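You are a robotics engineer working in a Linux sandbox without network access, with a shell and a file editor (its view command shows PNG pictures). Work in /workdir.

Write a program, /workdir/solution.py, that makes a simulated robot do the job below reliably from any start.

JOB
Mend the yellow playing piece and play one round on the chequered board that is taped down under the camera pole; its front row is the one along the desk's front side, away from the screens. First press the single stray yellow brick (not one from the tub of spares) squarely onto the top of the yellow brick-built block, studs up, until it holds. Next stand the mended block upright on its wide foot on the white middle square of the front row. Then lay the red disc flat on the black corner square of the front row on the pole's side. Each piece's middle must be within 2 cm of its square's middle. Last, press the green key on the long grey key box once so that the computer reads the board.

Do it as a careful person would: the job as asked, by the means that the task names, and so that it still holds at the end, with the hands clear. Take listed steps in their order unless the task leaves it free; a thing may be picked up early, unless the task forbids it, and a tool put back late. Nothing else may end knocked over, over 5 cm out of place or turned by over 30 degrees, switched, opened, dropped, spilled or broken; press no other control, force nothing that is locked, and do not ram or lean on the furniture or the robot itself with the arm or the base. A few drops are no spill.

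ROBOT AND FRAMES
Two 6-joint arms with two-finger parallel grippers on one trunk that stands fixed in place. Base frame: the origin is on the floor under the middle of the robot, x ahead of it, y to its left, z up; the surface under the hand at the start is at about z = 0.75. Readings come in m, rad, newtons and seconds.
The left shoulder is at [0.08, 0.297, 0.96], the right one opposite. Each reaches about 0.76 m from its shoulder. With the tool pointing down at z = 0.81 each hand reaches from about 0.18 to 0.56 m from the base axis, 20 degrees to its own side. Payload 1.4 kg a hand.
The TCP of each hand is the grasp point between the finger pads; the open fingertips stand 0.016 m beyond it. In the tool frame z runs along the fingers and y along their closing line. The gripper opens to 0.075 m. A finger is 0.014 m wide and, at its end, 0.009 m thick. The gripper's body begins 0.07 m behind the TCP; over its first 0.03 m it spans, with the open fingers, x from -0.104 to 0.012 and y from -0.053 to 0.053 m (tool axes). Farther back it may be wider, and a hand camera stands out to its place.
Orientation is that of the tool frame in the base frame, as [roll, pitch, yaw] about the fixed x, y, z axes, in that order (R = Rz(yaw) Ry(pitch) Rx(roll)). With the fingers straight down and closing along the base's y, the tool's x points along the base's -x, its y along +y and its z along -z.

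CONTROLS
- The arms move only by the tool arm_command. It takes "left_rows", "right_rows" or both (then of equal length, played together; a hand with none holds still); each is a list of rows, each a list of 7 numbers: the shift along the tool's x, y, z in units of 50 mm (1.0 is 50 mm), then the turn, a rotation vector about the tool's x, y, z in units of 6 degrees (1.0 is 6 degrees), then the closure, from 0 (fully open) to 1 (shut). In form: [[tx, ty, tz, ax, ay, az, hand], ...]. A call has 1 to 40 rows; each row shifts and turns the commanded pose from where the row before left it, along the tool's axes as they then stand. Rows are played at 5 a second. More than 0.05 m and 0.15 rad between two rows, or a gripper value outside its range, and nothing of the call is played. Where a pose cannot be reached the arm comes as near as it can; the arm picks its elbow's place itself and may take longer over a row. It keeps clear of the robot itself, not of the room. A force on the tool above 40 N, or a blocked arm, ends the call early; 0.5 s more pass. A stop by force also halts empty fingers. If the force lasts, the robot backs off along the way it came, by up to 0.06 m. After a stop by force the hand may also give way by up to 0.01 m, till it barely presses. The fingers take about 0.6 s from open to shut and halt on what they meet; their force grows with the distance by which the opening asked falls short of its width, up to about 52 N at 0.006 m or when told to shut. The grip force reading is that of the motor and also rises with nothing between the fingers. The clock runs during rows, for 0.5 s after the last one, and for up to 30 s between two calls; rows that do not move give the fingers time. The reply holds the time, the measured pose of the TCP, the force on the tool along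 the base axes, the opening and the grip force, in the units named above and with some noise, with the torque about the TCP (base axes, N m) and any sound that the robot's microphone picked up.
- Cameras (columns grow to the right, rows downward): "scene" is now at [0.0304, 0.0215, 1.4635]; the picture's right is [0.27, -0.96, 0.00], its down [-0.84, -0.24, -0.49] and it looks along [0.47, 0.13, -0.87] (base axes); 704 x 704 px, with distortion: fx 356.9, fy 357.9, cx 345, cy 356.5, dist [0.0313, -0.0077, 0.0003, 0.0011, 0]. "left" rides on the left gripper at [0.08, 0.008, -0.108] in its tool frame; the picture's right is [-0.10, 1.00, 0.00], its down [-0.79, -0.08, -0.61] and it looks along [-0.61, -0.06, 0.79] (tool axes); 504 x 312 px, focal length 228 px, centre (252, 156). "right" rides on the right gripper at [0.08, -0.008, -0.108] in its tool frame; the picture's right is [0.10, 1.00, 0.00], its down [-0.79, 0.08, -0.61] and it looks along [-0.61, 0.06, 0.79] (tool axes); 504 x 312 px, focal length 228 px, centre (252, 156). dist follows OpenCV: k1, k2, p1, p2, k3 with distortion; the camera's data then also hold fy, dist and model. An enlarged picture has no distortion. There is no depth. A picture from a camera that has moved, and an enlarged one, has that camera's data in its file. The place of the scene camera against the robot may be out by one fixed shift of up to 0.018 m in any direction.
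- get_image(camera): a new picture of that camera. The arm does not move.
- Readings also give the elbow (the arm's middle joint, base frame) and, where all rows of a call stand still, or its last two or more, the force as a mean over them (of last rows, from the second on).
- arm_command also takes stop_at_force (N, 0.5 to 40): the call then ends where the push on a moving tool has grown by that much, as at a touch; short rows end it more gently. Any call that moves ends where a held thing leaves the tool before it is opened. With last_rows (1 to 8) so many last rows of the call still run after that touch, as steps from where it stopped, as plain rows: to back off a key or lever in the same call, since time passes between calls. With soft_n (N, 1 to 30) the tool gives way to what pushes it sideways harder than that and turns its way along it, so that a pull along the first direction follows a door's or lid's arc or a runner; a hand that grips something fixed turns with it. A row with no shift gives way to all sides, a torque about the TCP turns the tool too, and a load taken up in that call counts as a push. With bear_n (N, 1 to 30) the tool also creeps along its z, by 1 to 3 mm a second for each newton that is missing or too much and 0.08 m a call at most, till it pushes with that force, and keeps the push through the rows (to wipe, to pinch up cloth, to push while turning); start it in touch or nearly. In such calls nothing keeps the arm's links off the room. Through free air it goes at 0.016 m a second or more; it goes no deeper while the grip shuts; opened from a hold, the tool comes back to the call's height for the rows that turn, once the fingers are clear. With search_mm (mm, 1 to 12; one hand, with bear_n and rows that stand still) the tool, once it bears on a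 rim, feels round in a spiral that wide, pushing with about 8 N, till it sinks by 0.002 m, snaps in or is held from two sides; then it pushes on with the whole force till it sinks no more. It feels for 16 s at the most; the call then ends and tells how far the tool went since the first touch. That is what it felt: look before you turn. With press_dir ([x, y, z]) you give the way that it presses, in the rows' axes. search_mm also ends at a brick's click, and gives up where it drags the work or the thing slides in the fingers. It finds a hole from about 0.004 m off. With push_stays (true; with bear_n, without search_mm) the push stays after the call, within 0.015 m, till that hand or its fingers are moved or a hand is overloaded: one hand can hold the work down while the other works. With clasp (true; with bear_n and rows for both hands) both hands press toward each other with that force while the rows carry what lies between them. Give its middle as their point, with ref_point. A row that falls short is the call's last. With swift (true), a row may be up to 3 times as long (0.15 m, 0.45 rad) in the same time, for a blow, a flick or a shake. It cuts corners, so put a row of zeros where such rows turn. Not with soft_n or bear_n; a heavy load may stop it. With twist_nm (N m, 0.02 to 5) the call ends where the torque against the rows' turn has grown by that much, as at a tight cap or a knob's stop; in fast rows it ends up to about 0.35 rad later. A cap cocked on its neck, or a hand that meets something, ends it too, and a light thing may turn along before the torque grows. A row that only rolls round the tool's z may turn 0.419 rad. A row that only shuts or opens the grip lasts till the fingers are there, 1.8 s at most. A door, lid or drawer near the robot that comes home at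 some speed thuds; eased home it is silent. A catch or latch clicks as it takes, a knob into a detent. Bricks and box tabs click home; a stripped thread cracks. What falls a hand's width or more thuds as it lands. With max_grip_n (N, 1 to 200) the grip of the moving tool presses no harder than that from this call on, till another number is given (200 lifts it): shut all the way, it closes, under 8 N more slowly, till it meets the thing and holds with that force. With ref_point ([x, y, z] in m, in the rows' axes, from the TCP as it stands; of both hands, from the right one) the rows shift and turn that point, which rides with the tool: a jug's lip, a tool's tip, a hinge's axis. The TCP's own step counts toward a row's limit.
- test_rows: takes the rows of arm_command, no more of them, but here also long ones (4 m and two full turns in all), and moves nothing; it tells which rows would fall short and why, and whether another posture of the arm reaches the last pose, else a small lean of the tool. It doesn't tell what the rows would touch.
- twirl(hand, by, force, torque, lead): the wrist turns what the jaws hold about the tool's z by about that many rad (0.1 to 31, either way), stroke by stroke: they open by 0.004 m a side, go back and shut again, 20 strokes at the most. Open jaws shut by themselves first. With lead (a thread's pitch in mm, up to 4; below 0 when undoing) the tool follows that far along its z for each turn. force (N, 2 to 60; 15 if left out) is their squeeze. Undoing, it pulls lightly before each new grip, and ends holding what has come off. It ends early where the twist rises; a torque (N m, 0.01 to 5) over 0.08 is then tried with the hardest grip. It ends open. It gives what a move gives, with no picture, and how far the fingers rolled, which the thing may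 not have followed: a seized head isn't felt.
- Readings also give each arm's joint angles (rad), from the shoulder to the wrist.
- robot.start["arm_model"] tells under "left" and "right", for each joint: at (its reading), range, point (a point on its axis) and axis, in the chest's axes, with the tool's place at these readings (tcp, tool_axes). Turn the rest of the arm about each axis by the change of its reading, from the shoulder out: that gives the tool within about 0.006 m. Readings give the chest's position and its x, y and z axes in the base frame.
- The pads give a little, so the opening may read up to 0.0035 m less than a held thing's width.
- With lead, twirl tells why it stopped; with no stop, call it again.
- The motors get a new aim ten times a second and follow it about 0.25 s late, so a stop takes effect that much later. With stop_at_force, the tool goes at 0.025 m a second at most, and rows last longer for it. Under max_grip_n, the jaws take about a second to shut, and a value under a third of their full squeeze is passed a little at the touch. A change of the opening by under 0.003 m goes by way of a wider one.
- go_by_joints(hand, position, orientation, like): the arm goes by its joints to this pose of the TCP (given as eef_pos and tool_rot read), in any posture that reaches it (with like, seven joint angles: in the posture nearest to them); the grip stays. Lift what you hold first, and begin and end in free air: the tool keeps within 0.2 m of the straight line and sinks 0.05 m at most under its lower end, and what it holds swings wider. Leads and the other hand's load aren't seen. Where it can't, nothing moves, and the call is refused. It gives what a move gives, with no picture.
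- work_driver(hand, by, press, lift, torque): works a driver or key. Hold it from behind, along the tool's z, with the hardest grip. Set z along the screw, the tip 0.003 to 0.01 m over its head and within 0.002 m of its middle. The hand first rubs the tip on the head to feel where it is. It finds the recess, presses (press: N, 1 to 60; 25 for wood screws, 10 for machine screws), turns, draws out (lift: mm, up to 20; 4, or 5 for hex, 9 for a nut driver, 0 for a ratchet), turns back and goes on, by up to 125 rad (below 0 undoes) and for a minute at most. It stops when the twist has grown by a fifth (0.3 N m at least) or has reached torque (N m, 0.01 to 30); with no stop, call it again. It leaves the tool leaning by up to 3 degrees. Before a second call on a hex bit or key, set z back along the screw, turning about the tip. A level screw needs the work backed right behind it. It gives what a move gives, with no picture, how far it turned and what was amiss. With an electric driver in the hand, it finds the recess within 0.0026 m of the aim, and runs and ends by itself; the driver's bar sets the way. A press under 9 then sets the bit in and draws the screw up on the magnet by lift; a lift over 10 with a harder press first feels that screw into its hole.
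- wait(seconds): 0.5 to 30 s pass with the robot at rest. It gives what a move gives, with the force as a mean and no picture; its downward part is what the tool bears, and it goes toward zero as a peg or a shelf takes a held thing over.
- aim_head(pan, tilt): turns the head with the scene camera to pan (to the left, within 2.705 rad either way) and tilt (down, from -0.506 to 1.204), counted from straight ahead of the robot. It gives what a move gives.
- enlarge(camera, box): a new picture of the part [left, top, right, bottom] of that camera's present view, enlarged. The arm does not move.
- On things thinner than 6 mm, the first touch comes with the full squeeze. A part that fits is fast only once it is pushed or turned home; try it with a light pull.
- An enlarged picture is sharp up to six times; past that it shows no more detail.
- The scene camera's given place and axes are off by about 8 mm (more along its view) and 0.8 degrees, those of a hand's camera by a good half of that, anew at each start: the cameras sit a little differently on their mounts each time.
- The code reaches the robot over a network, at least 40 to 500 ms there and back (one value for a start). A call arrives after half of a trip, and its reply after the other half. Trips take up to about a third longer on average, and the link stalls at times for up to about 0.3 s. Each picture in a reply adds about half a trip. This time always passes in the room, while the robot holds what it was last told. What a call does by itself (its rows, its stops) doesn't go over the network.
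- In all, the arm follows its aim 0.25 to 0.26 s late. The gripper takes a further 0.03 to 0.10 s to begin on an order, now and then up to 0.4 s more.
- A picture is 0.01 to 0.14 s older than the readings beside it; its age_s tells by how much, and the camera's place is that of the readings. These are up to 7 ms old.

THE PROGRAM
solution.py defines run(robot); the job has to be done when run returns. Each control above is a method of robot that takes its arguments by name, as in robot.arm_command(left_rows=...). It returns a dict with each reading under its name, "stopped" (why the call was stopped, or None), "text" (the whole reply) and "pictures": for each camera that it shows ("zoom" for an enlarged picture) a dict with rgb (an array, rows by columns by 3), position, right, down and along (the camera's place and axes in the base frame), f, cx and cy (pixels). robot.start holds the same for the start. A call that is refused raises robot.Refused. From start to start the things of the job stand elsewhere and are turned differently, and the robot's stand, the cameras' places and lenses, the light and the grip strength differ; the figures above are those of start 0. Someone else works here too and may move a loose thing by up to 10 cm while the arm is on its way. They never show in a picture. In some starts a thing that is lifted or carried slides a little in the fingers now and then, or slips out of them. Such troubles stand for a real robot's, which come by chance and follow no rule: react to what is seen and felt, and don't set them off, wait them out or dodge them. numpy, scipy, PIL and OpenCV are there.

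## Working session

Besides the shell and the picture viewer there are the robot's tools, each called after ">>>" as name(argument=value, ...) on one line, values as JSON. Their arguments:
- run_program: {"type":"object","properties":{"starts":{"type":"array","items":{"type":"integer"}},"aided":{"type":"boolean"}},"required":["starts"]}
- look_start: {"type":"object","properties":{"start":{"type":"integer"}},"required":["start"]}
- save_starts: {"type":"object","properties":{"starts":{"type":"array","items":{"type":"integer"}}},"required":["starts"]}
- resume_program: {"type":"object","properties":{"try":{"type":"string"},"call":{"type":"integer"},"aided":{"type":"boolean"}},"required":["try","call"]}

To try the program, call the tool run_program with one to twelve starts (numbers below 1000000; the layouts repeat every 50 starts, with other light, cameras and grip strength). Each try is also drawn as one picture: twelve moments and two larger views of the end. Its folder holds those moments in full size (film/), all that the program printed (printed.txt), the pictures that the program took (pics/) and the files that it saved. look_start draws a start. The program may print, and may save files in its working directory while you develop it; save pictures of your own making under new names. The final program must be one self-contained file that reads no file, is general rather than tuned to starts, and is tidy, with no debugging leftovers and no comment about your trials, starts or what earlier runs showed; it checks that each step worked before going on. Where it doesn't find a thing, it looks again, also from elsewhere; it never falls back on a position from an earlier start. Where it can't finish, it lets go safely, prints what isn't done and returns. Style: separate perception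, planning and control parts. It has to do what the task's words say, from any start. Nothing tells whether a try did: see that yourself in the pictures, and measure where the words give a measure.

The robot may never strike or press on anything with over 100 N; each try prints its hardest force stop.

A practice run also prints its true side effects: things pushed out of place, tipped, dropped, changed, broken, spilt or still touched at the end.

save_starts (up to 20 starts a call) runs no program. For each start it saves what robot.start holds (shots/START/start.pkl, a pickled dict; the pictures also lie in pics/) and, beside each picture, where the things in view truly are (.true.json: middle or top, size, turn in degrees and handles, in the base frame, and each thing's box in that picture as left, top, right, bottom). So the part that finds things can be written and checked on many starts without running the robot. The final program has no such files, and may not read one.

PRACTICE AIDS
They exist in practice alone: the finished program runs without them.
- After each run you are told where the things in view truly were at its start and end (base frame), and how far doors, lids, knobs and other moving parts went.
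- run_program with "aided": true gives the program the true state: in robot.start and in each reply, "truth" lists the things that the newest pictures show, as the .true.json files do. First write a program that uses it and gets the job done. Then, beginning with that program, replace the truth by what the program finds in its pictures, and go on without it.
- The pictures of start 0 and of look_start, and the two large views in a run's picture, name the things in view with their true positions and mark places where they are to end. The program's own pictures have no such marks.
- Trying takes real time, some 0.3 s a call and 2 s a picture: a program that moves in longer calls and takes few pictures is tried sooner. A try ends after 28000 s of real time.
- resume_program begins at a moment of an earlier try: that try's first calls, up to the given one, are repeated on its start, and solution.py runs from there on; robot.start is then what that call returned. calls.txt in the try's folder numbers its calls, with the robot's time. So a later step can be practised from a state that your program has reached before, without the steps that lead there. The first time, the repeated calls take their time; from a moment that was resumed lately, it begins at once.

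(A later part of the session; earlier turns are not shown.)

```bash
cd /workdir; cat src/e_chain.py src/f_plan.py
```

```text
# ======================================================================================
# Planning
# ======================================================================================

MOVING_JOINTS = [0, 1, 3, 4, 5, 6]
JOINT_STIFFNESS = np.array([80, 80, 80, 10, 10, 10])      # N m / rad
FINGERS_DOWN = turn(Y * np.pi)


def tool_pose(position, yaw, lean=0.0):
    """Fingers down with the hand camera behind; a lean points the fingers forward."""
    return shift(position) @ turn(Z * yaw) @ turn(-Y * lean) @ FINGERS_DOWN


class Chain:
    """The kinematics of one arm: a turret, three parallel joints and two at the wrist."""

    def __init__(self, start, side):
        model = start["arm_model"][side]
        chest = frame(np.array(start["chest axes"]).T, start["chest position"])
        self.rest = np.array(model["at"])[MOVING_JOINTS]
        self.low, self.high = np.array(model["range"])[MOVING_JOINTS].T
        self.points = apply(chest, np.array(model["point"])[MOVING_JOINTS])
        self.axes = unit(np.array(model["axis"])[MOVING_JOINTS] @ chest[:3, :3].T)
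        self.tool = chest @ frame(np.array(model["tool_axes"]).T, model["tcp"])
        self.tool[:3, :3] = Rotation.from_matrix(self.tool[:3, :3]).as_matrix()
        self.turret, shoulder, elbow, forearm_end, hand_joint, roll_joint = self.points
        wrist = hand_joint + self.axes[4] * dot(roll_joint - hand_joint, self.axes[4])
        self.wrist_in_tool = apply(inverse(self.tool), wrist)
        outward, mirror = np.cross(self.axes[1], Z), -np.sign(self.axes[0, 2])
        self.senses = np.array([mirror, 1, 1, 1, mirror, mirror])
        flat = lambda vector: dot(vector, outward) + 1j * dot(vector, Z)
        self.shoulder = flat(shoulder - self.turret)
        self.wrist_link = flat(wrist - forearm_end) / flat(mirror * self.axes[4])
        self.upper_arm, self.forearm = abs(flat(elbow - shoulder)), abs(flat(forearm_end - elbow))
        self.zero = self.rest - self.senses * self._link_angles(self.tool)

    def forward(self, angles):
        """The tool's pose and the Jacobian."""
        axes, origin = np.eye(3), np.zeros(3)
        places, directions = np.zeros((2, 6, 3))
        for i, (point, axis) in enumerate(zip(self.points, self.axes)):
            places[i], directions[i] = axes @ point + origin, axes @ axis
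            axes = axes @ rotation(axis * (angles[i] - self.rest[i]))
            origin = places[i] - axes @ point
        pose = frame(axes, origin) @ self.tool
        return pose, np.r_[np.cross(directions, pose[:3, 3] - places).T, directions.T]

    def _link_angles(self, poses):
        wrist = poses[..., :3, :3] @ self.wrist_in_tool + poses[..., :3, 3] - self.turret
        outward = unit(wrist * [1, 1, 0])
        across, back, camera_side = np.cross(Z, outward), -poses[..., :3, 2], poses[..., :3, 0]
        flat = lambda vector: dot(vector, outward) + 1j * dot(vector, Z)
        hinge = unit(np.cross(across, back))
        reach = flat(wrist) - self.wrist_link * flat(hinge) - self.shoulder
        cosine = (abs(reach) ** 2 - self.upper_arm ** 2 - self.forearm ** 2) / (2 * self.upper_arm * self.forearm)
        bend = np.arccos(np.clip(cosine, -1, 1))
        upper = np.angle(reach) + np.angle(self.upper_arm + self.forearm * np.exp(1j * bend))
        return np.stack([-np.arctan2(outward[..., 1], outward[..., 0]), -upper, bend,
                         upper - bend - np.angle(flat(hinge)), -np.arcsin(np.clip(dot(back, across), -1, 1)),
                         np.arctan2(dot(camera_side, np.cross(hinge, back)), -dot(camera_side, hinge))], -1)

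    def solve(self, poses):
        """Joint angles for any number of tool poses; out of reach, the elbow is straight."""
        return self.senses * self._link_angles(poses) + self.zero

    def slack(self, poses):
        """How far, in radians, the most cramped joint stays from its limit or from a straight elbow."""
        angles = self.solve(poses)
        room = np.minimum(angles - self.low, self.high - angles)
        room[..., 2] = np.minimum(room[..., 2], (angles[..., 2] - self.zero[2] - 0.2) / 2)
        return room.min(-1)


FINGERTIP = 16 * MM                            # beyond the TCP
FINGER_PLAY = 7 * MM                           # left open on each side of a piece
TIP_HEIGHTS = {BRICK: 4.5 * MM, BLOCK: 15 * MM, MENDED: 19 * MM, DISC: 0.0}
LEANS = np.arange(-10, 56, 5) * DEG
ROUGH_LEANS, ROUGH_SKEWS = np.arange(-30, 56, 10) * DEG, steps_within(14 * DEG, 14 * DEG)
AMPLE_SLACK, AMPLE_ROOM = 0.35, 14 * MM
EASY_SPOT = (0.32, 0.1)

Obstacle = namedtuple("Obstacle", "pose size")
Grasp = namedtuple("Grasp", "hold axis width cost")          # hold: the piece's pose in the tool frame
Transfer = namedtuple("Transfer", "merit side grasp goal")

ROBOT_FOOT = Obstacle(shift([0, 0, 0.75]), np.array([0.33, 1.0, 0.28]))      # the arms keep out of this box


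def raised(tool, height):
    """A tool pose moved up. At the robot's foot, which overhangs the desk, it backs out along the fingers."""
    backs_out = tool[0, 3] < BLIND_STRIP + 10 * MM and tool[0, 2] < 0
    return shift(height * (tool[:3, 2] / tool[2, 2] if backs_out else Z)) @ tool


def gripper_points(opening):
    """Points on the outside of the fingers, the gripper's body and the hand camera, and on its line of sight."""
    finger = np.array([[5, 0, 15], [-5, 0, 15], [7, 9, 12], [-7, 9, 12], [8, 11, -5], [-22, 9, -5],
                       [8, 15, -22], [-38, 12, -22], [8, 20, -40], [-45, 20, -40]]) * MM + Y * opening / 2
    body = list(itertools.product(np.linspace(-104, 12, 6), np.linspace(-53, 53, 5), (-70, -100)))
    camera = CORNERS * [20, 28, 12] @ rotation(-Y * 38 * DEG).T + [87, 0, -117]
    sight = np.linspace([25, 0, -34], [80, 0, -108], 6)
    return np.r_[finger, finger * [1, -1, 1], np.r_[body, camera, sight] * MM]


def piece_obstacles(piece, pose):
    boxes = piece.boxes or [(piece.middle, np.r_[2 * DISC_RADIUS, 2 * DISC_RADIUS, DISC_HEIGHT])]
    return [Obstacle(pose @ shift(middle + Z * MM), size + Z * 2 * MM) for middle, size in boxes]


def board_obstacles(board, pole):
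    """The pole with its flange, and the screens behind the board."""
    return [Obstacle(board @ shift(pole), np.array([0.022, 0.022, 1.0])),
            Obstacle(board @ shift(pole), np.array([0.045, 0.045, 0.05])),
            Obstacle(board @ shift([0.21, 0, 0]), np.array([0.2, 0.8, 1.0]))]


def key_box_obstacle(keys):
    return Obstacle(keys @ shift([0.076, 0, -0.02]), np.array([0.2, 0.08, 0.04]))


def clearance(tools, points, obstacles):
    """For each tool pose, the least distance of the points from the obstacles, and of those
    behind the fingers from the desk."""
    placed = apply(tools, points)
    room = placed[..., points[:, 2] < -30 * MM, 2].min(-1) - BOARD_LEVEL
    for pose, size in obstacles:
        beyond = abs(apply(inverse(pose), placed)) - size / 2
        distance = np.linalg.norm(np.maximum(beyond, 0), axis=-1) + np.minimum(beyond.max(-1), 0)
        room = np.minimum(room, distance.min(-1))
    return room


def comfort(chain, tools, opening, obstacles):
    """1 or more where the joints and the gripper have ample room, below 0 where they have none."""
    values = chain.slack(tools) / AMPLE_SLACK
    near = values > 0
    if near.any():
        room = clearance(tools[near], gripper_points(opening), obstacles)
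        values[near] = np.minimum(values[near], room / AMPLE_ROOM)
    return values


def grasps_of(piece, pose, rough):
    """The ways of pinching a resting piece, the tool leaning about its closing line.

    Rough ones lean far back or are a little askew, which is good enough for moving it aside.
    """
    corners = apply(pose, piece.corners)
    bottom, top = corners[:, 2].min(), corners[:, 2].max()
    tips = bottom + (TIP_HEIGHTS[piece] if is_upright(pose) else 2 * MM)
    pinch = apply(pose, Z * max(piece.height / 2, piece.height - BRICK_SIZE[2]))
    contact = FINGERTIP - min(top - tips, 20 * MM) / 2
    leans, skews = ROUGH_LEANS if rough else LEANS, ROUGH_SKEWS if rough and piece is not DISC else [0]
    for (axis, width), flip, lean, skew in itertools.product(piece.widths, (-1, 1), leans, skews):
        line = pose[:3, :3] @ axis
        if abs(line[2]) < 0.35:
            tool = tool_pose(pinch, heading(line) + flip * np.pi / 2 + skew, lean) @ shift(-Z * contact)
            tool[2, 3] = tips + FINGERTIP * np.cos(lean) + 3 * MM * abs(np.sin(lean))
            yield Grasp(inverse(tool) @ pose, axis, width, 0.2 * abs(lean) + abs(skew))


def plan_transfer(chains, pose, grasps, goals, costs, obstacles, goal_obstacles, tried):
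    """The arm, the grasp and the goal with which a piece is moved most comfortably.

    Of two that are about as good, it is the one less like the transfers that were tried before.
    """
    transfers = []
    for grasp in grasps:
        opening, to_tool = grasp.width + 2 * FINGER_PLAY, inverse(grasp.hold)
        for side, chain in chains.items():
            pick = comfort(chain, (pose @ to_tool)[None], opening, obstacles)[0]
            if pick > 0:
                place = comfort(chain, goals @ to_tool, opening - FINGER_PLAY, goal_obstacles)
                merits = np.minimum(np.minimum(pick, place), 1) + 0.1 * (np.tanh(pick) + np.tanh(place))
                repeats = sum(old.side == side and old.grasp.hold[1, :3] @ grasp.hold[1, :3] > 0.8 for old in tried)
                merits -= costs + grasp.cost + 0.1 * min(repeats, 3)
                transfers.append(Transfer(merits.max(), side, grasp, goals[merits.argmax()]))
    return max(transfers, key=lambda transfer: transfer.merit, default=None)


def goals_on_block(block):
    """The brick's two poses on top of the block."""
    return np.array([block @ shift(Z * BLOCK.height) @ turn(Z * yaw) for yaw in (0, np.pi)]), 0.0


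def goals_on_square(square, offsets):
    """Poses near a square's middle, and costs that grow with the distance from the first offset."""
    options = list(itertools.product(offsets, np.arange(0, 360, 15) * DEG))
    goals = np.array([square @ shift(offset) @ turn(Z * yaw) for offset, yaw in options])
    return goals, np.array([np.linalg.norm(offset - offsets[0]) / (80 * MM) for offset, _ in options])


def goals_on_desk(piece, spots):
    """Upright poses on free spots, and costs that favour the spots easiest to work at."""
    options = list(itertools.product(spots, np.arange(0, 360, 30) * DEG))
    goals = np.array([piece.resting(turn(Z * yaw), spot) for spot, yaw in options])
    return goals, np.array([3 * level_distance(spot, EASY_SPOT) for spot, _ in options])


def plan_key_press(chains, cap, obstacles):
    """The arm and the tool pose that put the shut fingertips on a key's cap."""
    options = list(itertools.product(np.arange(0, 360, 10) * DEG, LEANS[LEANS >= 0]))
    tools = np.array([tool_pose(cap, yaw, lean) @ shift([-3 * MM * bool(lean), 0, -FINGERTIP])
                      for yaw, lean in options])
    plans = []
    for side, chain in chains.items():
        values = comfort(chain, tools, 0, obstacles)
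        merits = np.minimum(values, 1) + 0.1 * np.tanh(values) - 0.2 * np.array(options)[:, 1]
        merits -= 0.05 * abs(chain.solve(tools)[:, -1])
        plans.append((merits.max(), side, tools[merits.argmax()]))
    return max(plans, key=lambda plan: plan[0])


def straight_way(start, goal, step):
    """Poses on the line to a goal, a row apart."""
    way = difference(goal, start)
    count = int(np.ceil(max(np.linalg.norm(way[:3]) / step, np.linalg.norm(way[3:]) / 0.1, 1)))
    return [displaced(start, way * (i + 1) / count) for i in range(count)]


def plan_route(chain, start, goal, points, obstacles):
    """Waypoints to a goal. They follow the joints, raised or drawn in as far as the obstacles ask."""
    shares = np.linspace(0, 1, int(abs(chain.solve(goal) - chain.solve(start)).max() / 0.06) + 3)
    direct = np.array([chain.forward(chain.solve(start) * (1 - s) + chain.solve(goal) * s)[0] for s in shares])
    direct[[0, -1]] = start, goal
    wanted = min(25 * MM, clearance(direct[[0, -1]], points, obstacles).min() - 2 * MM)
    inward = unit((chain.turret - direct[:, :3, 3]) * [1, 1, 0]) * np.sqrt(np.sin(np.pi * shares).clip(0))[:, None]
    routes = []
    for lift, pull in sorted(itertools.product((0, 0.02, 0.05, 0.08), (0, 0.04, 0.08)), key=sum):
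        route = direct.copy()
        heights = np.maximum([start[2, 3], goal[2, 3]], min(start[2, 3], goal[2, 3]) + lift)
        route[:, 2, 3] = np.interp(shares, [0, 1], heights)
        route[:, :3, 3] += inward * pull
        routes.append((min(clearance(route, points, obstacles).min(), wanted), [*route, goal]))
    return max(routes, key=lambda option: option[0])[1]
```

```bash
cd /workdir; cat src/g_arm.py
```

```text
# ======================================================================================
# Control
# ======================================================================================

FULL_OPENING = 75 * MM
ROW_SHIFT, ROW_TURN = 50 * MM, 6 * DEG
DEAD_BANDS = np.array([0.012, 0.02, 0.02, 0.016, 0.014, 0.016])      # rad that a command turns before its joint does


class Setback(Exception):
    """A step went wrong; after a fresh look it can be tried again."""


def required(value, complaint):
    if value is None:
        raise Setback(complaint)
    return value


class Link:
    """The robot together with its latest readings."""

    def __init__(self, robot):
        self.robot = robot
        self.readings = robot.start

    def act(self, control, **arguments):
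        try:
            self.readings = getattr(self.robot, control)(**arguments)
        except self.robot.Refused as refusal:
            raise Setback(f"{control} was refused: {refusal}") from refusal
        return self.readings

    def heard(self, sound):
        return sound in self.readings.get("heard", "")

    def picture(self, camera, box=None):
        if box is None:
            return self.robot.get_image(camera=camera)["pictures"][camera]
        return self.robot.enlarge(camera=camera, box=[float(edge) for edge in box])["pictures"]["zoom"]


class Camera:
    """A camera whose `pose` and `hidden` solids the subclass supplies."""

    def __init__(self, link, name):
        self.link, self.name = link, name
        self.lens = link.robot.start["pictures"][name]

    def look(self, point=None, span=None, hidden=()):
        """The whole view or, if asked, an enlarged one of so much around a point."""
        box = None
        if point is not None:
            whole = View(self.lens, self.pose)
            half = np.clip(span * whole.scale_at(point) / whole.size[1], 1 / 6, 1) * whole.size / 2
            middle = np.clip(whole.project(point) + 0.5, half, whole.size - half)
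            box = np.clip([middle - half, middle + half], 0, whole.size).ravel()
        return View(self.link.picture(self.name, box), self.pose, [*self.hidden, *hidden])


class HeadCamera(Camera):
    """The scene camera on the robot's head."""

    hidden, tilt_error = (), 0.0

    def __init__(self, link):
        super().__init__(link, "scene")
        self.correction = np.eye(4)

    @property
    def pose(self):
        return View.stated_pose(self.lens) @ self.correction

    def aim(self, pan, tilt):
        self.link.act("aim_head", pan=pan, tilt=tilt)
        self.lens = self.link.picture(self.name)

    def calibrate(self, board):
        """Corrects the camera's pose so that a board it has seen lies level and at its known height."""
        seen_from = self.pose
        fix = turned_about(np.eye(4), np.cross(board[:3, 2], Z), seen_from[:3, 3])
        fix = shift(seen_from[:3, 2] * (BOARD_LEVEL - (fix @ board)[2, 3]) / seen_from[2, 2]) @ fix
        self.correction = self.correction @ inverse(seen_from) @ fix @ seen_from
        return fix @ board


class HandCamera(Camera):
    """The camera on a gripper, its mount calibrated against the fingers."""

    tilt_error = 4 * DEG

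    def __init__(self, arm):
        super().__init__(arm.link, arm.side)
        self.arm = arm
        self.mount = calibrate_mount(self.lens, arm.pose, arm.opening)

    @property
    def pose(self):
        return self.arm.pose @ self.mount

    @property
    def hidden(self):
        return gripper_solids(self.arm.pose, self.arm.opening)


class Arm:
    """One arm with its gripper and hand camera."""

    def __init__(self, link, side):
        self.link, self.side = link, side
        self.chain = Chain(link.robot.start, side)
        self.command, self.closure = self.pose, 0.0
        self.camera = HandCamera(self)
        self.run_lag, self.free_force = None, 0.0

    def _reading(self, name):
        return np.array(self.link.readings[f"{self.side}_{name}"], float)

    @property
    def pose(self):
        return frame(Rotation.from_euler("xyz", self._reading("tool_rot")).as_matrix(), self._reading("eef_pos"))

    @property
    def opening(self):
        return float(self._reading("opening"))

    @property
    def jacobian(self):
        return self.chain.forward(self._reading("joint angles")[MOVING_JOINTS])[1]

    @property
    def lag(self):
        """The step from the tool to its command."""
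        return difference(self.command, self.pose)

    @property
    def force(self):
        """The upward force on the tool, with the joints' friction in it."""
        averaged = f"{self.side}_mean force" in self.link.readings
        return self._reading("mean force" if averaged else "wrist_force")[2]

    def follow(self, poses, opening=None, **options):
        """Plays one row to each pose."""
        if opening is not None:
            self.closure = float(np.clip(1 - opening / FULL_OPENING, 0, 1))
        for first in range(0, len(poses), 40):
            way = [self.command, *poses[first:first + 40]]
            steps = [inverse(a) @ b for a, b in zip(way, way[1:])]
            rows = [np.r_[step[:3, 3] / ROW_SHIFT, rotvec(step[:3, :3]) / ROW_TURN, self.closure].tolist()
                    for step in steps]
            reply = self.link.act("arm_command", **{f"{self.side}_rows": rows}, **options)
            self.command = way[-1]
            if reply["stopped"] or "out of reach" in reply["text"]:
                self.command, self.run_lag = self.pose, None
                raise Setback(reply["stopped"] or f"the {self.side} arm cannot go there")

    def move(self, *goals, step=25 * MM, **options):
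        """Goes in straight lines from goal to goal and comes to rest."""
        poses = [self.command]
        for goal in goals:
            poses += straight_way(poses[-1], goal, step)
        self.follow(poses[1:] + poses[-1:] * 2, **options)

    def travel(self, goal, obstacles, load=np.zeros((0, 3)), **options):
        """Goes to a goal, keeping the gripper and the corners of its load clear of the obstacles."""
        points, self.run_lag = np.r_[gripper_points(self.opening), load], None
        self.move(*plan_route(self.chain, self.command, goal, points, obstacles), step=35 * MM, **options)

    def rise(self, height, step=10 * MM):
        """Goes up from where the tool is, past the joints' friction."""
        self.move(raised(self.pose, height + 5 * MM), step=step)

    def sink(self, depth, step=5 * MM):
        self.move(shift(-Z * depth) @ self.command, step=step)

    def set_opening(self, opening, **options):
        self.follow([self.command] * 2, opening=opening, **options)

    def let_go(self):
        """Opens the fingers a little if they are shut on something."""
        if self.closure == 1 and self.opening > 2 * MM:
            self.set_opening(self.opening + FINGER_PLAY + 2 * MM)

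    def run_in(self, goal, tolerance=2 * MM, tries=2):
        """Comes to rest on a goal, every joint arriving from the same side as in a move straight down.
        The joints' friction then leaves a steady lag, which the command makes up for."""
        gain = 0.55
        if self.run_lag is None:
            self.move(displaced(shift(Z * 4 * MM) @ goal, self.lag), step=15 * MM)
            self.run_lag, gain = self.lag, 1.0
        rates = np.linalg.solve(self.jacobian, np.r_[-Z, 0, 0, 0])
        sides = np.where(abs(rates) > 0.3, np.sign(rates), 1)
        retreat = -self.jacobian @ (rates * 6 * MM + sides * DEAD_BANDS)
        retreat[2] = max(retreat[2], 10 * MM)
        for _ in range(tries):
            aim = displaced(goal, self.run_lag)
            self.move(*(displaced(aim, retreat * share) for share in (1, 1, 0.6, 0.3, 0.1, 0)))
            self.run_lag, gain = self.run_lag + gain * (self.lag - self.run_lag), 0.55
            miss = difference(goal, self.pose)
            if np.hypot(*miss[:2]) < tolerance and abs(miss[2]) < 2 * MM and np.linalg.norm(miss[3:]) < 1 * DEG:
                break
        self.free_force = self.force

    def touch_down(self, gap, limit=16 * MM):
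        """After a run-in, sinks by the gap and then by small steps until something holds the tool up.
        It then takes back the part of the command that only presses."""
        self.sink(gap, step=3 * MM)
        for _ in np.arange(0, limit, 2 * MM):
            excess = self.run_lag[2] - self.lag[2]
            if excess > 2.5 * MM:
                return self.sink(-excess)
            self.sink(2 * MM)
        raise Setback("the hand met nothing on its way down")

    def press(self, force):
        """Pushes straight down until a force is reached or a snap is heard.
        The joints' springs are stretched no other way."""
        for _ in range(4):
            missing = force - (self.force - self.free_force)
            if missing < 1:
                break
            torques = self.jacobian.T @ np.r_[-Z * missing, 0, 0, 0]
            self.move(displaced(self.command, self.jacobian @ (torques / JOINT_STIFFNESS)), step=10 * MM)
            if self.link.heard("snap"):
                break

    def tap(self, gap):
        """After a run-in, sinks by the gap and then by small steps until a key clicks. Returns whether one did."""
        for depth in [gap] + [2 * MM] * 8:
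            self.sink(depth, step=3 * MM)
            if self.link.heard("click"):
                return True
        return False
```

```bash
cd /workdir; cat src/h_job.py
```

```text
LOOK_HEIGHT, CARRY_HEIGHT = 60 * MM, 35 * MM
FIRM_GRIP, GENTLE_GRIP = 200, 20                               # N
BRICK_FORCES = (14, 14, 14, 15, 15, 16)                        # N; bricks come apart under much more


class Carrier:
    """Picks up one piece with one arm, carries it and sets it down."""

    def __init__(self, arm, piece, grasp):
        self.arm, self.piece, self.grasp = arm, piece, grasp
        self.origin = None

    @property
    def pose(self):
        """The pose of the piece in the fingers."""
        return self.arm.pose @ self.grasp.hold

    @property
    def holding(self):
        return self.origin is not None and self.arm.opening > self.grasp.width - 5 * MM

    def tool_for(self, pose):
        return pose @ inverse(self.grasp.hold)

    def pick_up(self, pose, obstacles):
        arm, piece, camera = self.arm, self.piece, self.arm.camera
        missing, up = f"the {piece.name} is not where it was", pose[2, :3]
        gap = apply(pose, piece.corners)[:, 2].max() - apply(self.tool_for(pose), Z * FINGERTIP)[2] + 7 * MM
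        arm.travel(raised(self.tool_for(pose), LOOK_HEIGHT), obstacles, opening=self.grasp.width + 2 * FINGER_PLAY)
        pose = required(sight_piece(camera, piece, pose), missing)
        arm.move(raised(self.tool_for(pose), LOOK_HEIGHT))
        for _ in range(3):
            arm.run_in(self.tool_for(pose @ shift(up * gap)), 1.5 * MM)
            pose = required(track_piece(camera, piece, pose), missing)
            offset = (inverse(pose) @ self.pose)[:3, 3]
            if np.linalg.norm(np.cross(offset, up)) < 2.5 * MM:
                break
        arm.sink(offset @ up)
        pose = required(track_piece(camera, piece, pose), missing)
        arm.sink(max((inverse(pose) @ self.pose)[:3, 3] @ up, 0))
        arm.set_opening(0, max_grip_n=FIRM_GRIP if piece is BRICK else GENTLE_GRIP)
        if abs(arm.opening - self.grasp.width) > 5 * MM:
            raise Setback(f"the fingers missed the {piece.name}")
        self.origin = pose
        arm.rise(CARRY_HEIGHT)
        self.check_hold()

    def check_hold(self):
        """Measures anew how the piece sits in the fingers, where it may have slid."""
        if not self.holding:
            raise Setback(f"the {self.piece.name} slipped out of the fingers")
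        hold = gauge_hold(self.arm.camera, self.arm.pose, self.piece, self.grasp)
        self.grasp = self.grasp._replace(hold=required(hold, f"the {self.piece.name} is askew in the fingers"))

    def carry_over(self, goal, obstacles, height=CARRY_HEIGHT):
        self.arm.travel(shift(Z * height) @ self.tool_for(goal), obstacles, apply(self.grasp.hold, self.piece.corners))
        self.check_hold()

    def set_down(self, goal, doubt=0.0):
        """Sets the piece down at a goal whose height may be off by `doubt`."""
        self.arm.run_in(self.tool_for(shift(Z * (6 * MM + doubt)) @ goal))
        self.arm.touch_down(self.pose[2, 3] - goal[2, 3] - doubt, 16 * MM + 2 * doubt)
        self.release()

    def release(self):
        self.origin = None
        self.arm.let_go()
        self.arm.rise(LOOK_HEIGHT)

    def put_back(self, obstacles):
        """Sets a piece that is still held down where it came from."""
        self.arm.rise(20 * MM)
        if self.holding:
            self.arm.travel(raised(self.tool_for(self.origin), 45 * MM), obstacles,
                            apply(self.grasp.hold, self.piece.corners))
            self.set_down(self.origin, 20 * MM)
        else:
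            self.release()


class Mender:
    """Sets the held brick on the block's studs and presses it home."""

    HOVER, TOLERANCE = 3 * MM, 0.8 * MM

    def __init__(self, carrier, block, seat):
        self.carrier, self.arm, self.block, self.seat = carrier, carrier.arm, block, seat
        self.correction = np.zeros(6)

    def over_seat(self, height):
        return self.carrier.tool_for(self.block @ self.seat @ displaced(shift(Z * height), self.correction))

    def track_block(self, height=0.0):
        seen = track_piece(self.arm.camera, BLOCK, shift(Z * height) @ self.block, BRICK.placed(self.carrier.pose),
                           8 * MM + height)
        return required(seen, "the block is not where it was")

    def approach(self, obstacles):
        """Carries the brick to just beyond the block, where it hides less of it, and then over it."""
        beyond = -unit(self.over_seat(0)[:3, 0] * [1, 1, 0]) * 10 * MM
        self.carrier.carry_over(shift(beyond) @ self.block @ self.seat, obstacles, 25 * MM)
        seen = sight_piece(self.arm.camera, BLOCK, self.block, BRICK.placed(self.carrier.pose))
        self.block = required(seen, "the block is not where it was")
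        self.arm.run_in(self.over_seat(12 * MM))
        self.carrier.check_hold()
        self.block = self.track_block()

    def seat_brick(self):
        """Lowers the brick onto the block, again and again, until it lands squarely on the studs."""
        for attempt in range(10):
            self.arm.run_in(self.over_seat(self.HOVER), 0.7 * MM, 3)
            self.block = self.track_block()
            gap = (inverse(self.block @ self.seat) @ self.carrier.pose)[2, 3]
            if level_distance(self.over_seat(gap)[:3, 3], self.arm.pose[:3, 3]) > 1.2 * MM:
                continue
            self.arm.sink(gap + 3.5 * MM, step=2 * MM)
            seen = gauge_seat(self.arm.camera, self.carrier.pose, self.block, self.seat)
            self.block, offset = required(seen, "the block is not in sight")
            self.correction -= 0.5 * np.clip(offset, -0.03, 0.03) * [1, 1, 0, 0, 0, 1]
            slack = 1 + attempt / 15
            if np.hypot(*offset[:2]) < slack * self.TOLERANCE and abs(offset[5]) < slack * 1.5 * DEG:
                return
            self.arm.rise(8 * MM, step=5 * MM)
            self.carrier.check_hold()
            self.block = self.track_block()
        raise Setback("the brick does not sit on the studs")

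    def brick_holds(self):
        """Lifts the brick a little and looks whether the block comes along."""
        self.arm.rise(13 * MM, step=5 * MM)
        self.carrier.check_hold()
        seen = self.track_block(6 * MM)
        if (inverse(seen @ self.seat) @ self.carrier.pose)[2, 3] < 2 * MM:
            return True
        self.block = seen
        return False

    def press_home(self):
        for force in BRICK_FORCES:
            self.seat_brick()
            seated = self.arm.command
            self.arm.press(force)
            self.arm.move(seated, step=10 * MM)
            if self.brick_holds():
                return self.carrier.set_down(self.block @ self.seat)
        raise Setback("the brick does not hold")


VIEWPOINTS = [(0.0, 1.0, 0.38), (0.5, 0.95, 0.38), (-0.5, 0.95, 0.38), (0.0, 1.2, 0.25)]   # pan, tilt, hands' y
STRIP_VIEWPOINTS = [("left", 0.2), ("left", 0.04), ("right", -0.2), ("right", -0.04)]      # arm, hand's y
FAIR_MERIT = 0.5                               # of a plan that needs no piece to be moved aside first
PLACING_TOLERANCE = 14 * MM
MOST_STEPS = 16


class Job:
    """Looks at the desk, does the first step that is still open, and looks again."""

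    def __init__(self, robot):
        self.link = Link(robot)
        self.head = HeadCamera(self.link)
        self.arms = {side: Arm(self.link, side) for side in ("left", "right")}
        self.chains = {side: arm.chain for side, arm in self.arms.items()}
        self.board = self.pole = self.keys = self.carrier = None
        self.pieces, self.tried, self.moved_aside = {}, defaultdict(list), set()
        self.brick_holds = self.key_pressed = False

    def obstacles(self, *left_out):
        fixed = [] if self.pole is None else board_obstacles(self.board, self.pole)
        if self.keys is not None and KEYS not in left_out:
            fixed.append(key_box_obstacle(self.keys))
        loose = [box for piece, pose in self.pieces.items() if piece not in left_out
                 for box in piece_obstacles(piece, pose)]
        return [ROBOT_FOOT, *fixed, *loose]

    def park(self, aside=VIEWPOINTS[0][2], leaving=None):
        """Takes the hands up and out of the head camera's way."""
        for arm in self.arms.values():
            y = np.sign(arm.chain.turret[1]) * aside
            goal = tool_pose([0.26, y, 0.97], np.arctan2(y - arm.chain.turret[1], 0.2))
            if arm.side != leaving and np.linalg.norm(difference(goal, arm.command)) > 0.01:
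                arm.travel(goal, self.obstacles())

    def head_views(self, viewpoints=VIEWPOINTS):
        for pan, tilt, aside in viewpoints:
            self.park(aside)
            self.head.aim(pan, tilt)
            yield self.head

    def strip_views(self):
        """Has the hand cameras look along the robot's foot."""
        for side, y in STRIP_VIEWPOINTS:
            self.park(leaving=side)
            self.arms[side].travel(tool_pose([0.26, y, 0.88], -np.sign(y) * np.pi / 2), self.obstacles(),
                                   opening=FULL_OPENING)
            yield self.arms[side].camera

    def search(self, find, complaint):
        """What `find` gives from the first of the head's viewpoints at which it gives anything."""
        finds = (find(camera) for camera in self.head_views())
        return required(next((found for found in finds if found is not None), None), complaint)

    def survey(self):
        """Finds the board, its front row, the pole and the green key."""
        board = self.head.calibrate(self.search(find_taped_board, "the taped board was not found"))
        self.keys = self.search(find_green_key, "the green key was not found")
        self.board = facing_front(board, self.keys)
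        self.pole = self.search(lambda camera: find_pole(camera.look(), self.board), "the pole was not found")

    def inspect(self):
        """Finds the loose pieces as they lie now, from as many viewpoints as it takes."""
        found = {}
        for camera in itertools.chain(self.head_views(VIEWPOINTS[:1]), self.strip_views(),
                                      self.head_views(VIEWPOINTS[1:])):
            seen = find_pieces(camera, self.board, in_plain_sight if camera is self.head else in_blind_strip)
            found = {**seen, **found}
            whole = [pieces for pieces in ((BRICK, BLOCK, DISC), (MENDED, DISC)) if found.keys() >= set(pieces)]
            if whole:
                self.pieces = {piece: found[piece] for piece in whole[0]}
                break
        else:
            raise Setback("not all of the pieces were found")
        self.brick_holds &= MENDED in self.pieces
        if MENDED in self.pieces and not self.brick_holds:
            block = self.pieces.pop(MENDED)
            self.pieces.update({BLOCK: block, BRICK: block @ shift(Z * BLOCK.height)})

    def square(self, piece):
        """The middle of the square in the front row on which a piece belongs."""
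        column = np.sign(self.pole[1]) if piece is DISC else 0
        return self.board @ shift([-SQUARE[0], column * SQUARE[1], 0])

    def is_placed(self, piece):
        pose = self.pieces[piece]
        return is_upright(pose) and level_distance(pose[:3, 3], self.square(piece)[:3, 3]) < PLACING_TOLERANCE

    def plan(self, piece, goals, costs, *landing_on, rough=False):
        pose = self.pieces[piece]
        return plan_transfer(self.chains, pose, grasps_of(piece, pose, rough), goals, costs, self.obstacles(piece),
                             self.obstacles(piece, *landing_on), self.tried[piece])

    def pick_up(self, piece, plan):
        required(plan, f"the {piece.name} is out of reach")
        self.tried[piece].append(plan)
        self.park(leaving=plan.side)
        self.carrier = Carrier(self.arms[plan.side], piece, plan.grasp)
        self.carrier.pick_up(self.pieces[piece], self.obstacles())
        return self.carrier

    def free_spots(self, piece):
        """Spots in front of the board that are well away from the other pieces."""
        spots = apply(self.board, list(itertools.product(np.arange(-0.32, -0.17, 0.035), np.arange(-0.3, 0.16, 0.05),
                                                         [DESK_LEVEL - BOARD_LEVEL])))
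        others = [pose[:3, 3] for other, pose in self.pieces.items() if other is not piece]
        return [spot for spot in spots if all(level_distance(spot, other) > 0.1 for other in others)]

    def make_room(self, plan, *pieces):
        """Where a plan is poor, moves the most cramped of the pieces to a free spot. Returns whether it did."""
        if plan is not None and plan.merit > FAIR_MERIT:
            return False
        moves = [(self.plan(piece, *goals_on_desk(piece, self.free_spots(piece)), rough=True), piece)
                 for piece in pieces if piece not in self.moved_aside]
        moves = [(move, piece) for move, piece in moves if move is not None and move.merit > -0.2]
        if not moves:
            return False
        move, piece = min(moves, key=lambda option: self.pieces[option[1]][0, 3])
        carrier = self.pick_up(piece, move)
        carrier.carry_over(move.goal, self.obstacles(piece))
        carrier.set_down(move.goal, 20 * MM)
        self.moved_aside.add(piece)
        return True

    def mend(self):
        block = self.pieces[BLOCK]
        plan = self.plan(BRICK, *goals_on_block(block), BLOCK)
        if not self.make_room(plan, BLOCK, BRICK):
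            mender = Mender(self.pick_up(BRICK, plan), block, inverse(block) @ plan.goal)
            mender.approach(self.obstacles(BRICK))
            mender.press_home()
            self.brick_holds = True

    def place(self, piece):
        apart = np.sign(self.pole[1]) * Y * (1 if piece is DISC else -1)
        offsets = np.array([3 * apart, 3 * apart - 6 * X, 6 * apart]) * MM
        plan = self.plan(piece, *goals_on_square(self.square(piece), offsets))
        if self.make_room(plan, piece):
            return
        carrier, on_board, board = self.pick_up(piece, plan), inverse(self.board) @ plan.goal, self.board
        carrier.carry_over(plan.goal, self.obstacles(piece))
        others = [solid for other, pose in self.pieces.items() if other is not piece for solid in other.placed(pose)]
        for spread in (15 * MM, 4 * MM):
            view = carrier.arm.camera.look(hidden=piece.placed(carrier.pose) + others)
            merit, board = fit_board(view, board, spread)
            if merit < BOARD_MERIT:
                raise Setback("the hand camera does not see the board")
            carrier.arm.move(carrier.tool_for(shift(Z * 25 * MM) @ board @ on_board))
        carrier.check_hold()
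        carrier.set_down(board @ on_board)

    def press_key(self):
        self.keys = keys = self.search(find_green_key, "the green key was not found")
        merit, side, tool = plan_key_press(self.chains, apply(keys, Z * KEY_HEIGHT), self.obstacles(KEYS))
        if merit < 0:
            raise Setback("the green key is out of reach")
        arm, on_keys = self.arms[side], inverse(keys) @ tool
        arm.travel(shift(Z * LOOK_HEIGHT) @ tool, self.obstacles(), opening=0, max_grip_n=GENTLE_GRIP)
        for height in (30 * MM, 10 * MM):
            keys = required(sight_keys(arm.camera, keys), "the green key is not where it was")
            arm.run_in(keys @ shift(Z * height) @ on_keys)
        keys = required(sight_keys(arm.camera, keys), "the green key is not where it was")
        offset = (inverse(keys) @ arm.pose - on_keys)[:3, 3]
        if np.hypot(*offset[:2]) > 4 * MM:
            raise Setback("the fingertips are not over the green key")
        self.key_pressed = arm.tap(offset[2])
        if not self.key_pressed:
            raise Setback("the green key did not click")
        arm.sink(4 * MM)
        arm.rise(LOOK_HEIGHT + 20 * MM)

    def open_steps(self):
        """The steps that are not done, each with the call that does it."""
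        placed = {piece: piece in self.pieces and self.is_placed(piece) for piece in (MENDED, DISC)}
        steps = [("press the brick onto the block", self.mend, self.brick_holds),
                 ("stand the block on its square", lambda: self.place(MENDED), placed[MENDED]),
                 ("lay the disc on its square", lambda: self.place(DISC), placed[DISC]),
                 ("press the green key", self.press_key, self.key_pressed)]
        return [(name, call) for name, call, done in steps if not done]

    def recover(self):
        """Sets down anything held and lifts the hands off the desk."""
        if self.carrier is not None and self.carrier.origin is not None:
            self.carrier.put_back(self.obstacles(self.carrier.piece))
        for arm in self.arms.values():
            arm.let_go()
            if arm.pose[2, 3] < DESK_LEVEL + 0.08:
                arm.rise(LOOK_HEIGHT)

    def advance(self):
        """Does the first step that is still open. Returns whether there is more to do."""
        self.recover()
        if self.pole is None:
            self.survey()
        self.inspect()
        steps = self.open_steps()
        if not steps or self.key_pressed:
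            return False
        steps[0][1]()
        return True

    def withdraw(self):
        self.recover()
        self.park()


def persist(action, rounds):
    """Repeats an action, through setbacks, until it has no more to do or the rounds are used up."""
    for _ in range(rounds):
        try:
            if not action():
                return
        except Setback as setback:
            print(f"Setback: {setback}")


def run(robot):
    job = Job(robot)
    persist(job.advance, MOST_STEPS)
    persist(job.withdraw, 3)
    left = [name for name, _ in job.open_steps()]
    print("Not done: " + "; ".join(left) if left else "All steps are done.")
```

```bash
cd /workdir; ls dev runs | head -120; cat dev/mk.sh dev/sub.py dev/tr.sh dev/t5.py dev/rp.py dev/seat.sh dev/seat.py; cat dev/log*.py
```

```text
dev:
__pycache__
an1.py
an2.py
an3.py
e1.py
e2.py
exp.py
fing.py
fing2.py
fing3.py
finger.pkl
fit.py
fit2.py
kin.py
lay.py
ld.py
lib.py
logx.py
m1.png
m2.png
mk.sh
mont.py
pl.py
rp.py
rs.py
seat.py
seat.sh
sub.py
summ.py
t1.py
t10.py
t11.py
t12.py
t13.py
t14.py
t2.py
t3.py
t4.py
t5.py
t6.py
t7.py
t8.py
t9.py
tr.sh
v.py
w.py
x0.py
x1.py
x2.py
x20.py
x3.py
x4.py
x5.py
x6.py

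runs:
003_start0
004_start0
005_start0
006_start0
007_start0
008_start0
009_start0
010_start0
011_start0
011_start1
011_start25
012_start0
012_start25
013_start0
014_start11
014_start23
015_start0
015_start11
015_start23
015_start27
015_start30
015_start38
016_start0
017_start0
018_start0
019_start0
020_start0
021_start0
022_start0
022_start2
022_start3
022_start4
023_start1
023_start2
023_start3
023_start4
024_start34
025_start11
025_start13
025_start2
025_start23
025_start34
025_start5
025_start6
025_start7
#!/bin/bash
# mk.sh [experiment] : builds solution.py (with the logger)
cd /workdir; cat src/*.py ${1:+dev/rs.py dev/$1} dev/logx.py > solution.py; python3 -c "import ast;ast.parse(open('solution.py').read())"
def sub(f,a,b):
    f='/workdir/'+f; s=open(f).read(); assert s.count(a)==1,(f,a[:60],s.count(a)); open(f,'w').write(s.replace(a,b))
def between(f,a,b,new):
    f='/workdir/'+f; s=open(f).read(); assert s.count(a)==1,(f,a,s.count(a)); i=s.index(a); j=s.index(b,i+1) if b else len(s); open(f,'w').write(s[:i]+new+s[j:])
#!/bin/bash
# tr.sh run[:start] [grep -v pattern]
r=${1%%:*}; s=${1#*:}; [ "$s" = "$1" ] && s='*'
for d in /workdir/runs/$(printf %03d $r)_start$s; do echo "== $d"; grep -Ev "${2:-^  m}" $d/trace.txt | sed 's/  */ /g; s/\[ /[/g' | cut -c1-${3:-170}; done
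exec(open('/workdir/dev/ld.py').read())
def scene(i):
    T=layout(i); c=lambda n:np.array(T[n].get('centre',T[n].get('top')),float); yaw=lambda n:turn(Z*T[n]['yaw']*DEG)
    at=lambda n,z:shift([*c(n)[:2],z])
    board=at('front centre square',BOARD_LEVEL)@yaw('front centre square')@turn(Z*np.pi/2)@shift(X*SQUARE[0])
    keys=at('read key',KEY_BOX_LEVEL)@yaw('front centre square') if 'read key' in T else board@shift([-0.039,-0.307,0.027])@turn(-Z*np.pi/2)
    return board,keys,{BRICK:at('top brick',.75)@yaw('top brick'),BLOCK:at('middle brick',.75)@yaw('middle brick'),DISC:at('disc',.75)}
if __name__=='__main__':
  for i in range(40):
    S=start(i); ch={s:Chain(S,s) for s in('left','right')}; board,keys,P=scene(i)
    J=Job.__new__(Job); J.chains=ch; J.board=board; J.keys=keys; J.pole=np.array([0,-0.145,0]); J.pieces=P; J.tried=defaultdict(list)
    o='%2d'%i
    def show(t,p): 
        return ' | %s %.2f w%.0f l%.0f'%(t.side[0],t.merit,t.grasp.width*1e3,np.degrees(np.arctan2(*(t.grasp.hold@inverse(turn(Z*0)))[[0,2],2]*[1,-1]))) if t else ' | NONE'
    t=J.plan(BRICK,*goals_on_block(P[BLOCK]),BLOCK); o+=show(t,P[BRICK]); low=t is None or t.merit<0.9
    if low: o+=' [stage'+show(J.plan(BLOCK,*goals_on_desk(BLOCK,J.free_spots(BLOCK)),rough=True),P[BLOCK])+']'
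    P[MENDED]=P.pop(BLOCK); P.pop(BRICK)
    for piece in (MENDED,DISC):
        apart=-Y*(1 if piece is DISC else -1); offs=np.array([3 * apart, 3 * apart - 6 * X, 6 * apart]) * MM
        t=J.plan(piece,*goals_on_square(J.square(piece),offs)); o+=show(t,P[piece])
        if t is None or t.merit<0.9: low=True; o+=' [stage'+show(J.plan(piece,*goals_on_desk(piece,J.free_spots(piece)),rough=True),P[piece])+']' 
        if t: P[piece]=t.goal
    m,s,tool=plan_key_press(ch,apply(keys,Z*KEY_HEIGHT),J.obstacles(KEYS)); print(o)
# rp.py run:start:pic ... : replay the logged fit_piece calls, draw the outcome to m1.png
exec(open('/workdir/dev/ld.py').read())
ims=[]
for spec in sys.argv[1:]:
    n,s,k=spec.split(':'); l=pics(runlog(int(n),s))[int(k)]; v=mkview(l)
    for what,name,a,kw in l['calls']:
        if what!='fit_piece': continue
        piece=globals()[name]; S=[]; _s=EdgeFitter.search
        def search(self,*a,**k): r=_s(self,*a,**k); S.append((r,OutlineFitter(self.view,piece.colour,r[1][:3,3]).score(piece,r[1]))); return r
        EdgeFitter.search=search; T,e=fit_piece(v,piece,*a,**kw); EdgeFitter.search=_s
        print(spec,name,'guess',desc(a[0][len(a[0])//2]),None if T is None else desc(T))
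        for (sc,T),o in S: print('   %.2f o%.2f'%(sc,o),desc(T)); ims.append(over(v,piece,T)[...,::-1].copy() if 0 else over(v,piece,T))
        ims.append(np.repeat(colour_mask(v.rgb,piece.colour)[...,None]*255,3,2))
mont(ims,3,'/workdir/dev/m1.png',0.8)
#!/bin/bash
for d in $@; do echo "== $d $(grep -m1 'plan_transfer' $d/trace.txt | cut -c15-50)"; grep -E "^gauge_seat|LOADED|PRINT S" $d/trace.txt | sed 's/  */ /g; s/\[ /[/g; s/gauge_seat//' | awk '/LOADED/{printf "\n   %s ->",$0; l=1; next} /PRINT/{print "\n" $0; next} {printf "%s",$0; if(l){print "";l=0}}'; done
exec(open('/workdir/dev/ld.py').read())
for spec in sys.argv[1:]:
    n,s=spec.split(':'); D=runlog(int(n),s); L=D['log']; print('==',spec)
    prev=None; last=None
    for l in L:
        if l['kind']=='move': last=l; continue
        if l['tag']=='track_piece' and l['fits'] and l['fits'][-1][2]=='BLOCK': prev=l
        if l['tag']=='sight_piece' and l['fits'] and l['fits'][-1][2]=='BRICK': print('-')
        if l['tag']=='gauge_seat' and len(l['fits'])==2:
            brick,block=l['fits'][0][1],l['fits'][1][1]; hold=inverse(l['tool'])@brick; up=shift(Z*BLOCK.height)
            a=inverse(prev['fits'][-1][1]@up)@prev['tool']@hold; b=inverse(block@up)@brick
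            eye=apply(inverse(block@up),l['view']['origin']); mv=(inverse(prev['fits'][-1][1])@block)[:3,3]; hm=block[:3,:3].T@(brick[:3,3]-(prev['tool']@hold)[:3,3])
            F=last['r'].get(l['cam']+'_mean force',[0,0,0])[2]
            print('p%3d hover'%l['i'],a[:3,3]*1e3,'after',b[:3,3]*1e3,'con',(b[:2,3]-eye[:2]*b[2,3]/eye[2])*1e3,'blockmove',mv*1e3,'handmove',hm*1e3,'eye',eye[:2]/eye[2],'F%.1f'%F,last['r'].get('heard',''))
# appended to the program for development only
import pickle as _pk, time as _tm, sys as _sys, builtins as _bi, traceback as _tb
np.set_printoptions(precision=1,suppress=True,linewidth=200)
LOG=[]; _F=open('trace.txt','w'); _ST={}
def tr(*a): _bi.print(*a,file=_F,flush=True)
def print(*a): _bi.print(*a); tr('PRINT',*a)
def desc(T): return np.r_[T[:3,3]*1e3,np.degrees([-T[1,2],T[0,2],heading(T[:3,0])])]
def mmdeg(d): return np.r_[d[:3]*1e3,np.degrees(d[3:])]
def _who(k=2,n=3):
    f=_sys._getframe(k); o=[]
    while f and len(o)<n:
        if f.f_code.co_name not in('follow','move','act','look','<lambda>','w','<genexpr>'): o.append(f.f_code.co_name)
        f=f.f_back
    return '<'.join(o)
_act=Link.act
def act(self,control,**k):
    r=_act(self,control,**k); LOG.append(dict(kind='move',control=control,args=k,r={a:b for a,b in r.items() if a not in('pictures','truth','arm_model')})); _ST['n']=_ST.get('n',0)+1
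    a=_sys._getframe(1).f_locals.get('self')
    if isinstance(a,Arm): tr('  m%d %s %s t%.0f'%(_ST['n'],a.side[0],_who(2,2),r['time']),a.pose[:3,3]*1e3,'lag',mmdeg(difference(a.command,a.pose))[:3],'F%.1f op%.1f'%(a.force,a.opening*1e3),r['stopped'] or '',r.get('heard') or '')
    elif r.get('heard'): tr('HEARD',r['heard'])
    if r.get('heard') or r['stopped']: _bi.print('t%.0f'%r['time'],_who(2,2),r.get('heard') or '',(r['stopped'] or '')[:80])
    return r
Link.act=act
_pic=Link.picture
def picture(self,*a):
    _ST["n"]=_ST.get("n",0)+1
    r=self.robot.get_image(camera=a[0]) if len(a)<2 or a[1] is None else self.robot.enlarge(camera=a[0],box=[float(e) for e in a[1]])
    if r.get("heard"): tr("HEARD in picture",r["heard"])
    return r["pictures"][a[0] if len(a)<2 or a[1] is None else "zoom"]
Link.picture=picture
_look=Camera.look
def look(self,*a,**k):
    v=_look(self,*a,**k); d=dict(v.__dict__); d['open']=np.packbits(v.open>0); d['rgb']=cv2.imencode('.png',v.rgb)[1]
    arm=getattr(self,'arm',None)
    LOG.append(dict(kind='pic',i=sum(l['kind']=='pic' for l in LOG),cam=self.name,tag=_who(2,1),view=d,tool=arm and arm.pose,opening=arm and arm.opening,time=self.link.readings['time'],fits=[],calls=[],at=a[:2])); v.log=LOG[-1]; return v
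Camera.look=look
def _name(s): return [k for k,v in globals().items() if v is s][0]
def _note(view,shape,s,T,what):
    if hasattr(view,'log'):
        view.log['fits'].append((s,T,_name(shape),view.project(apply(T,shape.visible_edges(T,view.origin)[0])))); tr(' p%d %s %s %s %.2f'%(view.log['i'],view.log['tag'],what,_name(shape),s),desc(T))
_fp=fit_piece
def fit_piece(view,piece,*a,**k):
    _ST['in']=[]; T,e=_fp(view,piece,*a,**k); c=_ST.pop('in'); view.log['calls'].append(('fit_piece',_name(piece),a,k))
    if T is None: tr(' p%d %s %s NONE'%(view.log['i'],view.log['tag'],_name(piece)),['%.2f'%x for x,_ in c])
    else: _note(view,piece,[x for x,t in c if t is T][0],T,'e%.0f o%.2f up%.1f'%(e,OutlineFitter(view,piece.colour,T[:3,3]).score(piece,T),T[2,2]))
    return T,e
_fb=fit_board
def fit_board(view,*a):
    s,T=_fb(view,*a); view.log['calls'].append(('fit_board','BOARD',a,{})); _note(view,BOARD,s,T,'board'); return s,T
_search=EdgeFitter.search
def search(self,shape,*a,**k):
    s,T=_search(self,shape,*a,**k)
    if 'in' in _ST: _ST['in'].append((s,T))
    else: self.view.log['calls'].append(('search',_name(shape),a,k)); _note(self.view,shape,s,T,'edges')
    return s,T
EdgeFitter.search=search
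def _wrap(name,show):
    f=globals()[name]
    def w(*a,**k):
        r=f(*a,**k); tr(name,None if r is None else show(r)); return r
    globals()[name]=w
_wrap('gauge_hold',lambda H:desc(FINGERS_DOWN@H)); _wrap('find_pole',lambda p:p*1e3); _wrap('is_taped',str)
_wrap('find_pieces',lambda d:'; '.join('%s %s'%(p.name,desc(T)) for p,T in d.items()))
_wrap('plan_transfer',lambda t:'%s m%.2f w%.0f hold %s goal %s'%(t.side,t.merit,t.grasp.width*1e3,desc(FINGERS_DOWN@t.grasp.hold)[3:],desc(t.goal)))
_wrap('calibrate_mount',lambda T:T[:3,3]*1e3); _wrap('facing_front',desc)
_run=run
def run(robot):
    t0=_tm.process_time()
    try: _run(robot)
    except Exception: tr(_tb.format_exc()); raise
    finally: tr('cpu %.0f'%(_tm.process_time()-t0)); _pk.dump(dict(log=LOG,start=robot.start),open('log.pkl','wb'))
_wrap('gauge_seat',lambda r:mmdeg(r[1]))
_press=Arm.press
def press(self,*a):
    m=_sys._getframe(1).f_locals.get('self'); r=_press(self,*a)
    if isinstance(m,Mender):
        tr('LOADED w%.0f F%.1f/%.1f'%(m.carrier.grasp.width*1e3,self.force,self.free_force),'corr',mmdeg(m.correction),'SNAP' if self.link.heard('snap') else ''); gauge_seat(self.camera,m.carrier.pose,m.block,m.seat)
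    return r
Arm.press=press
```

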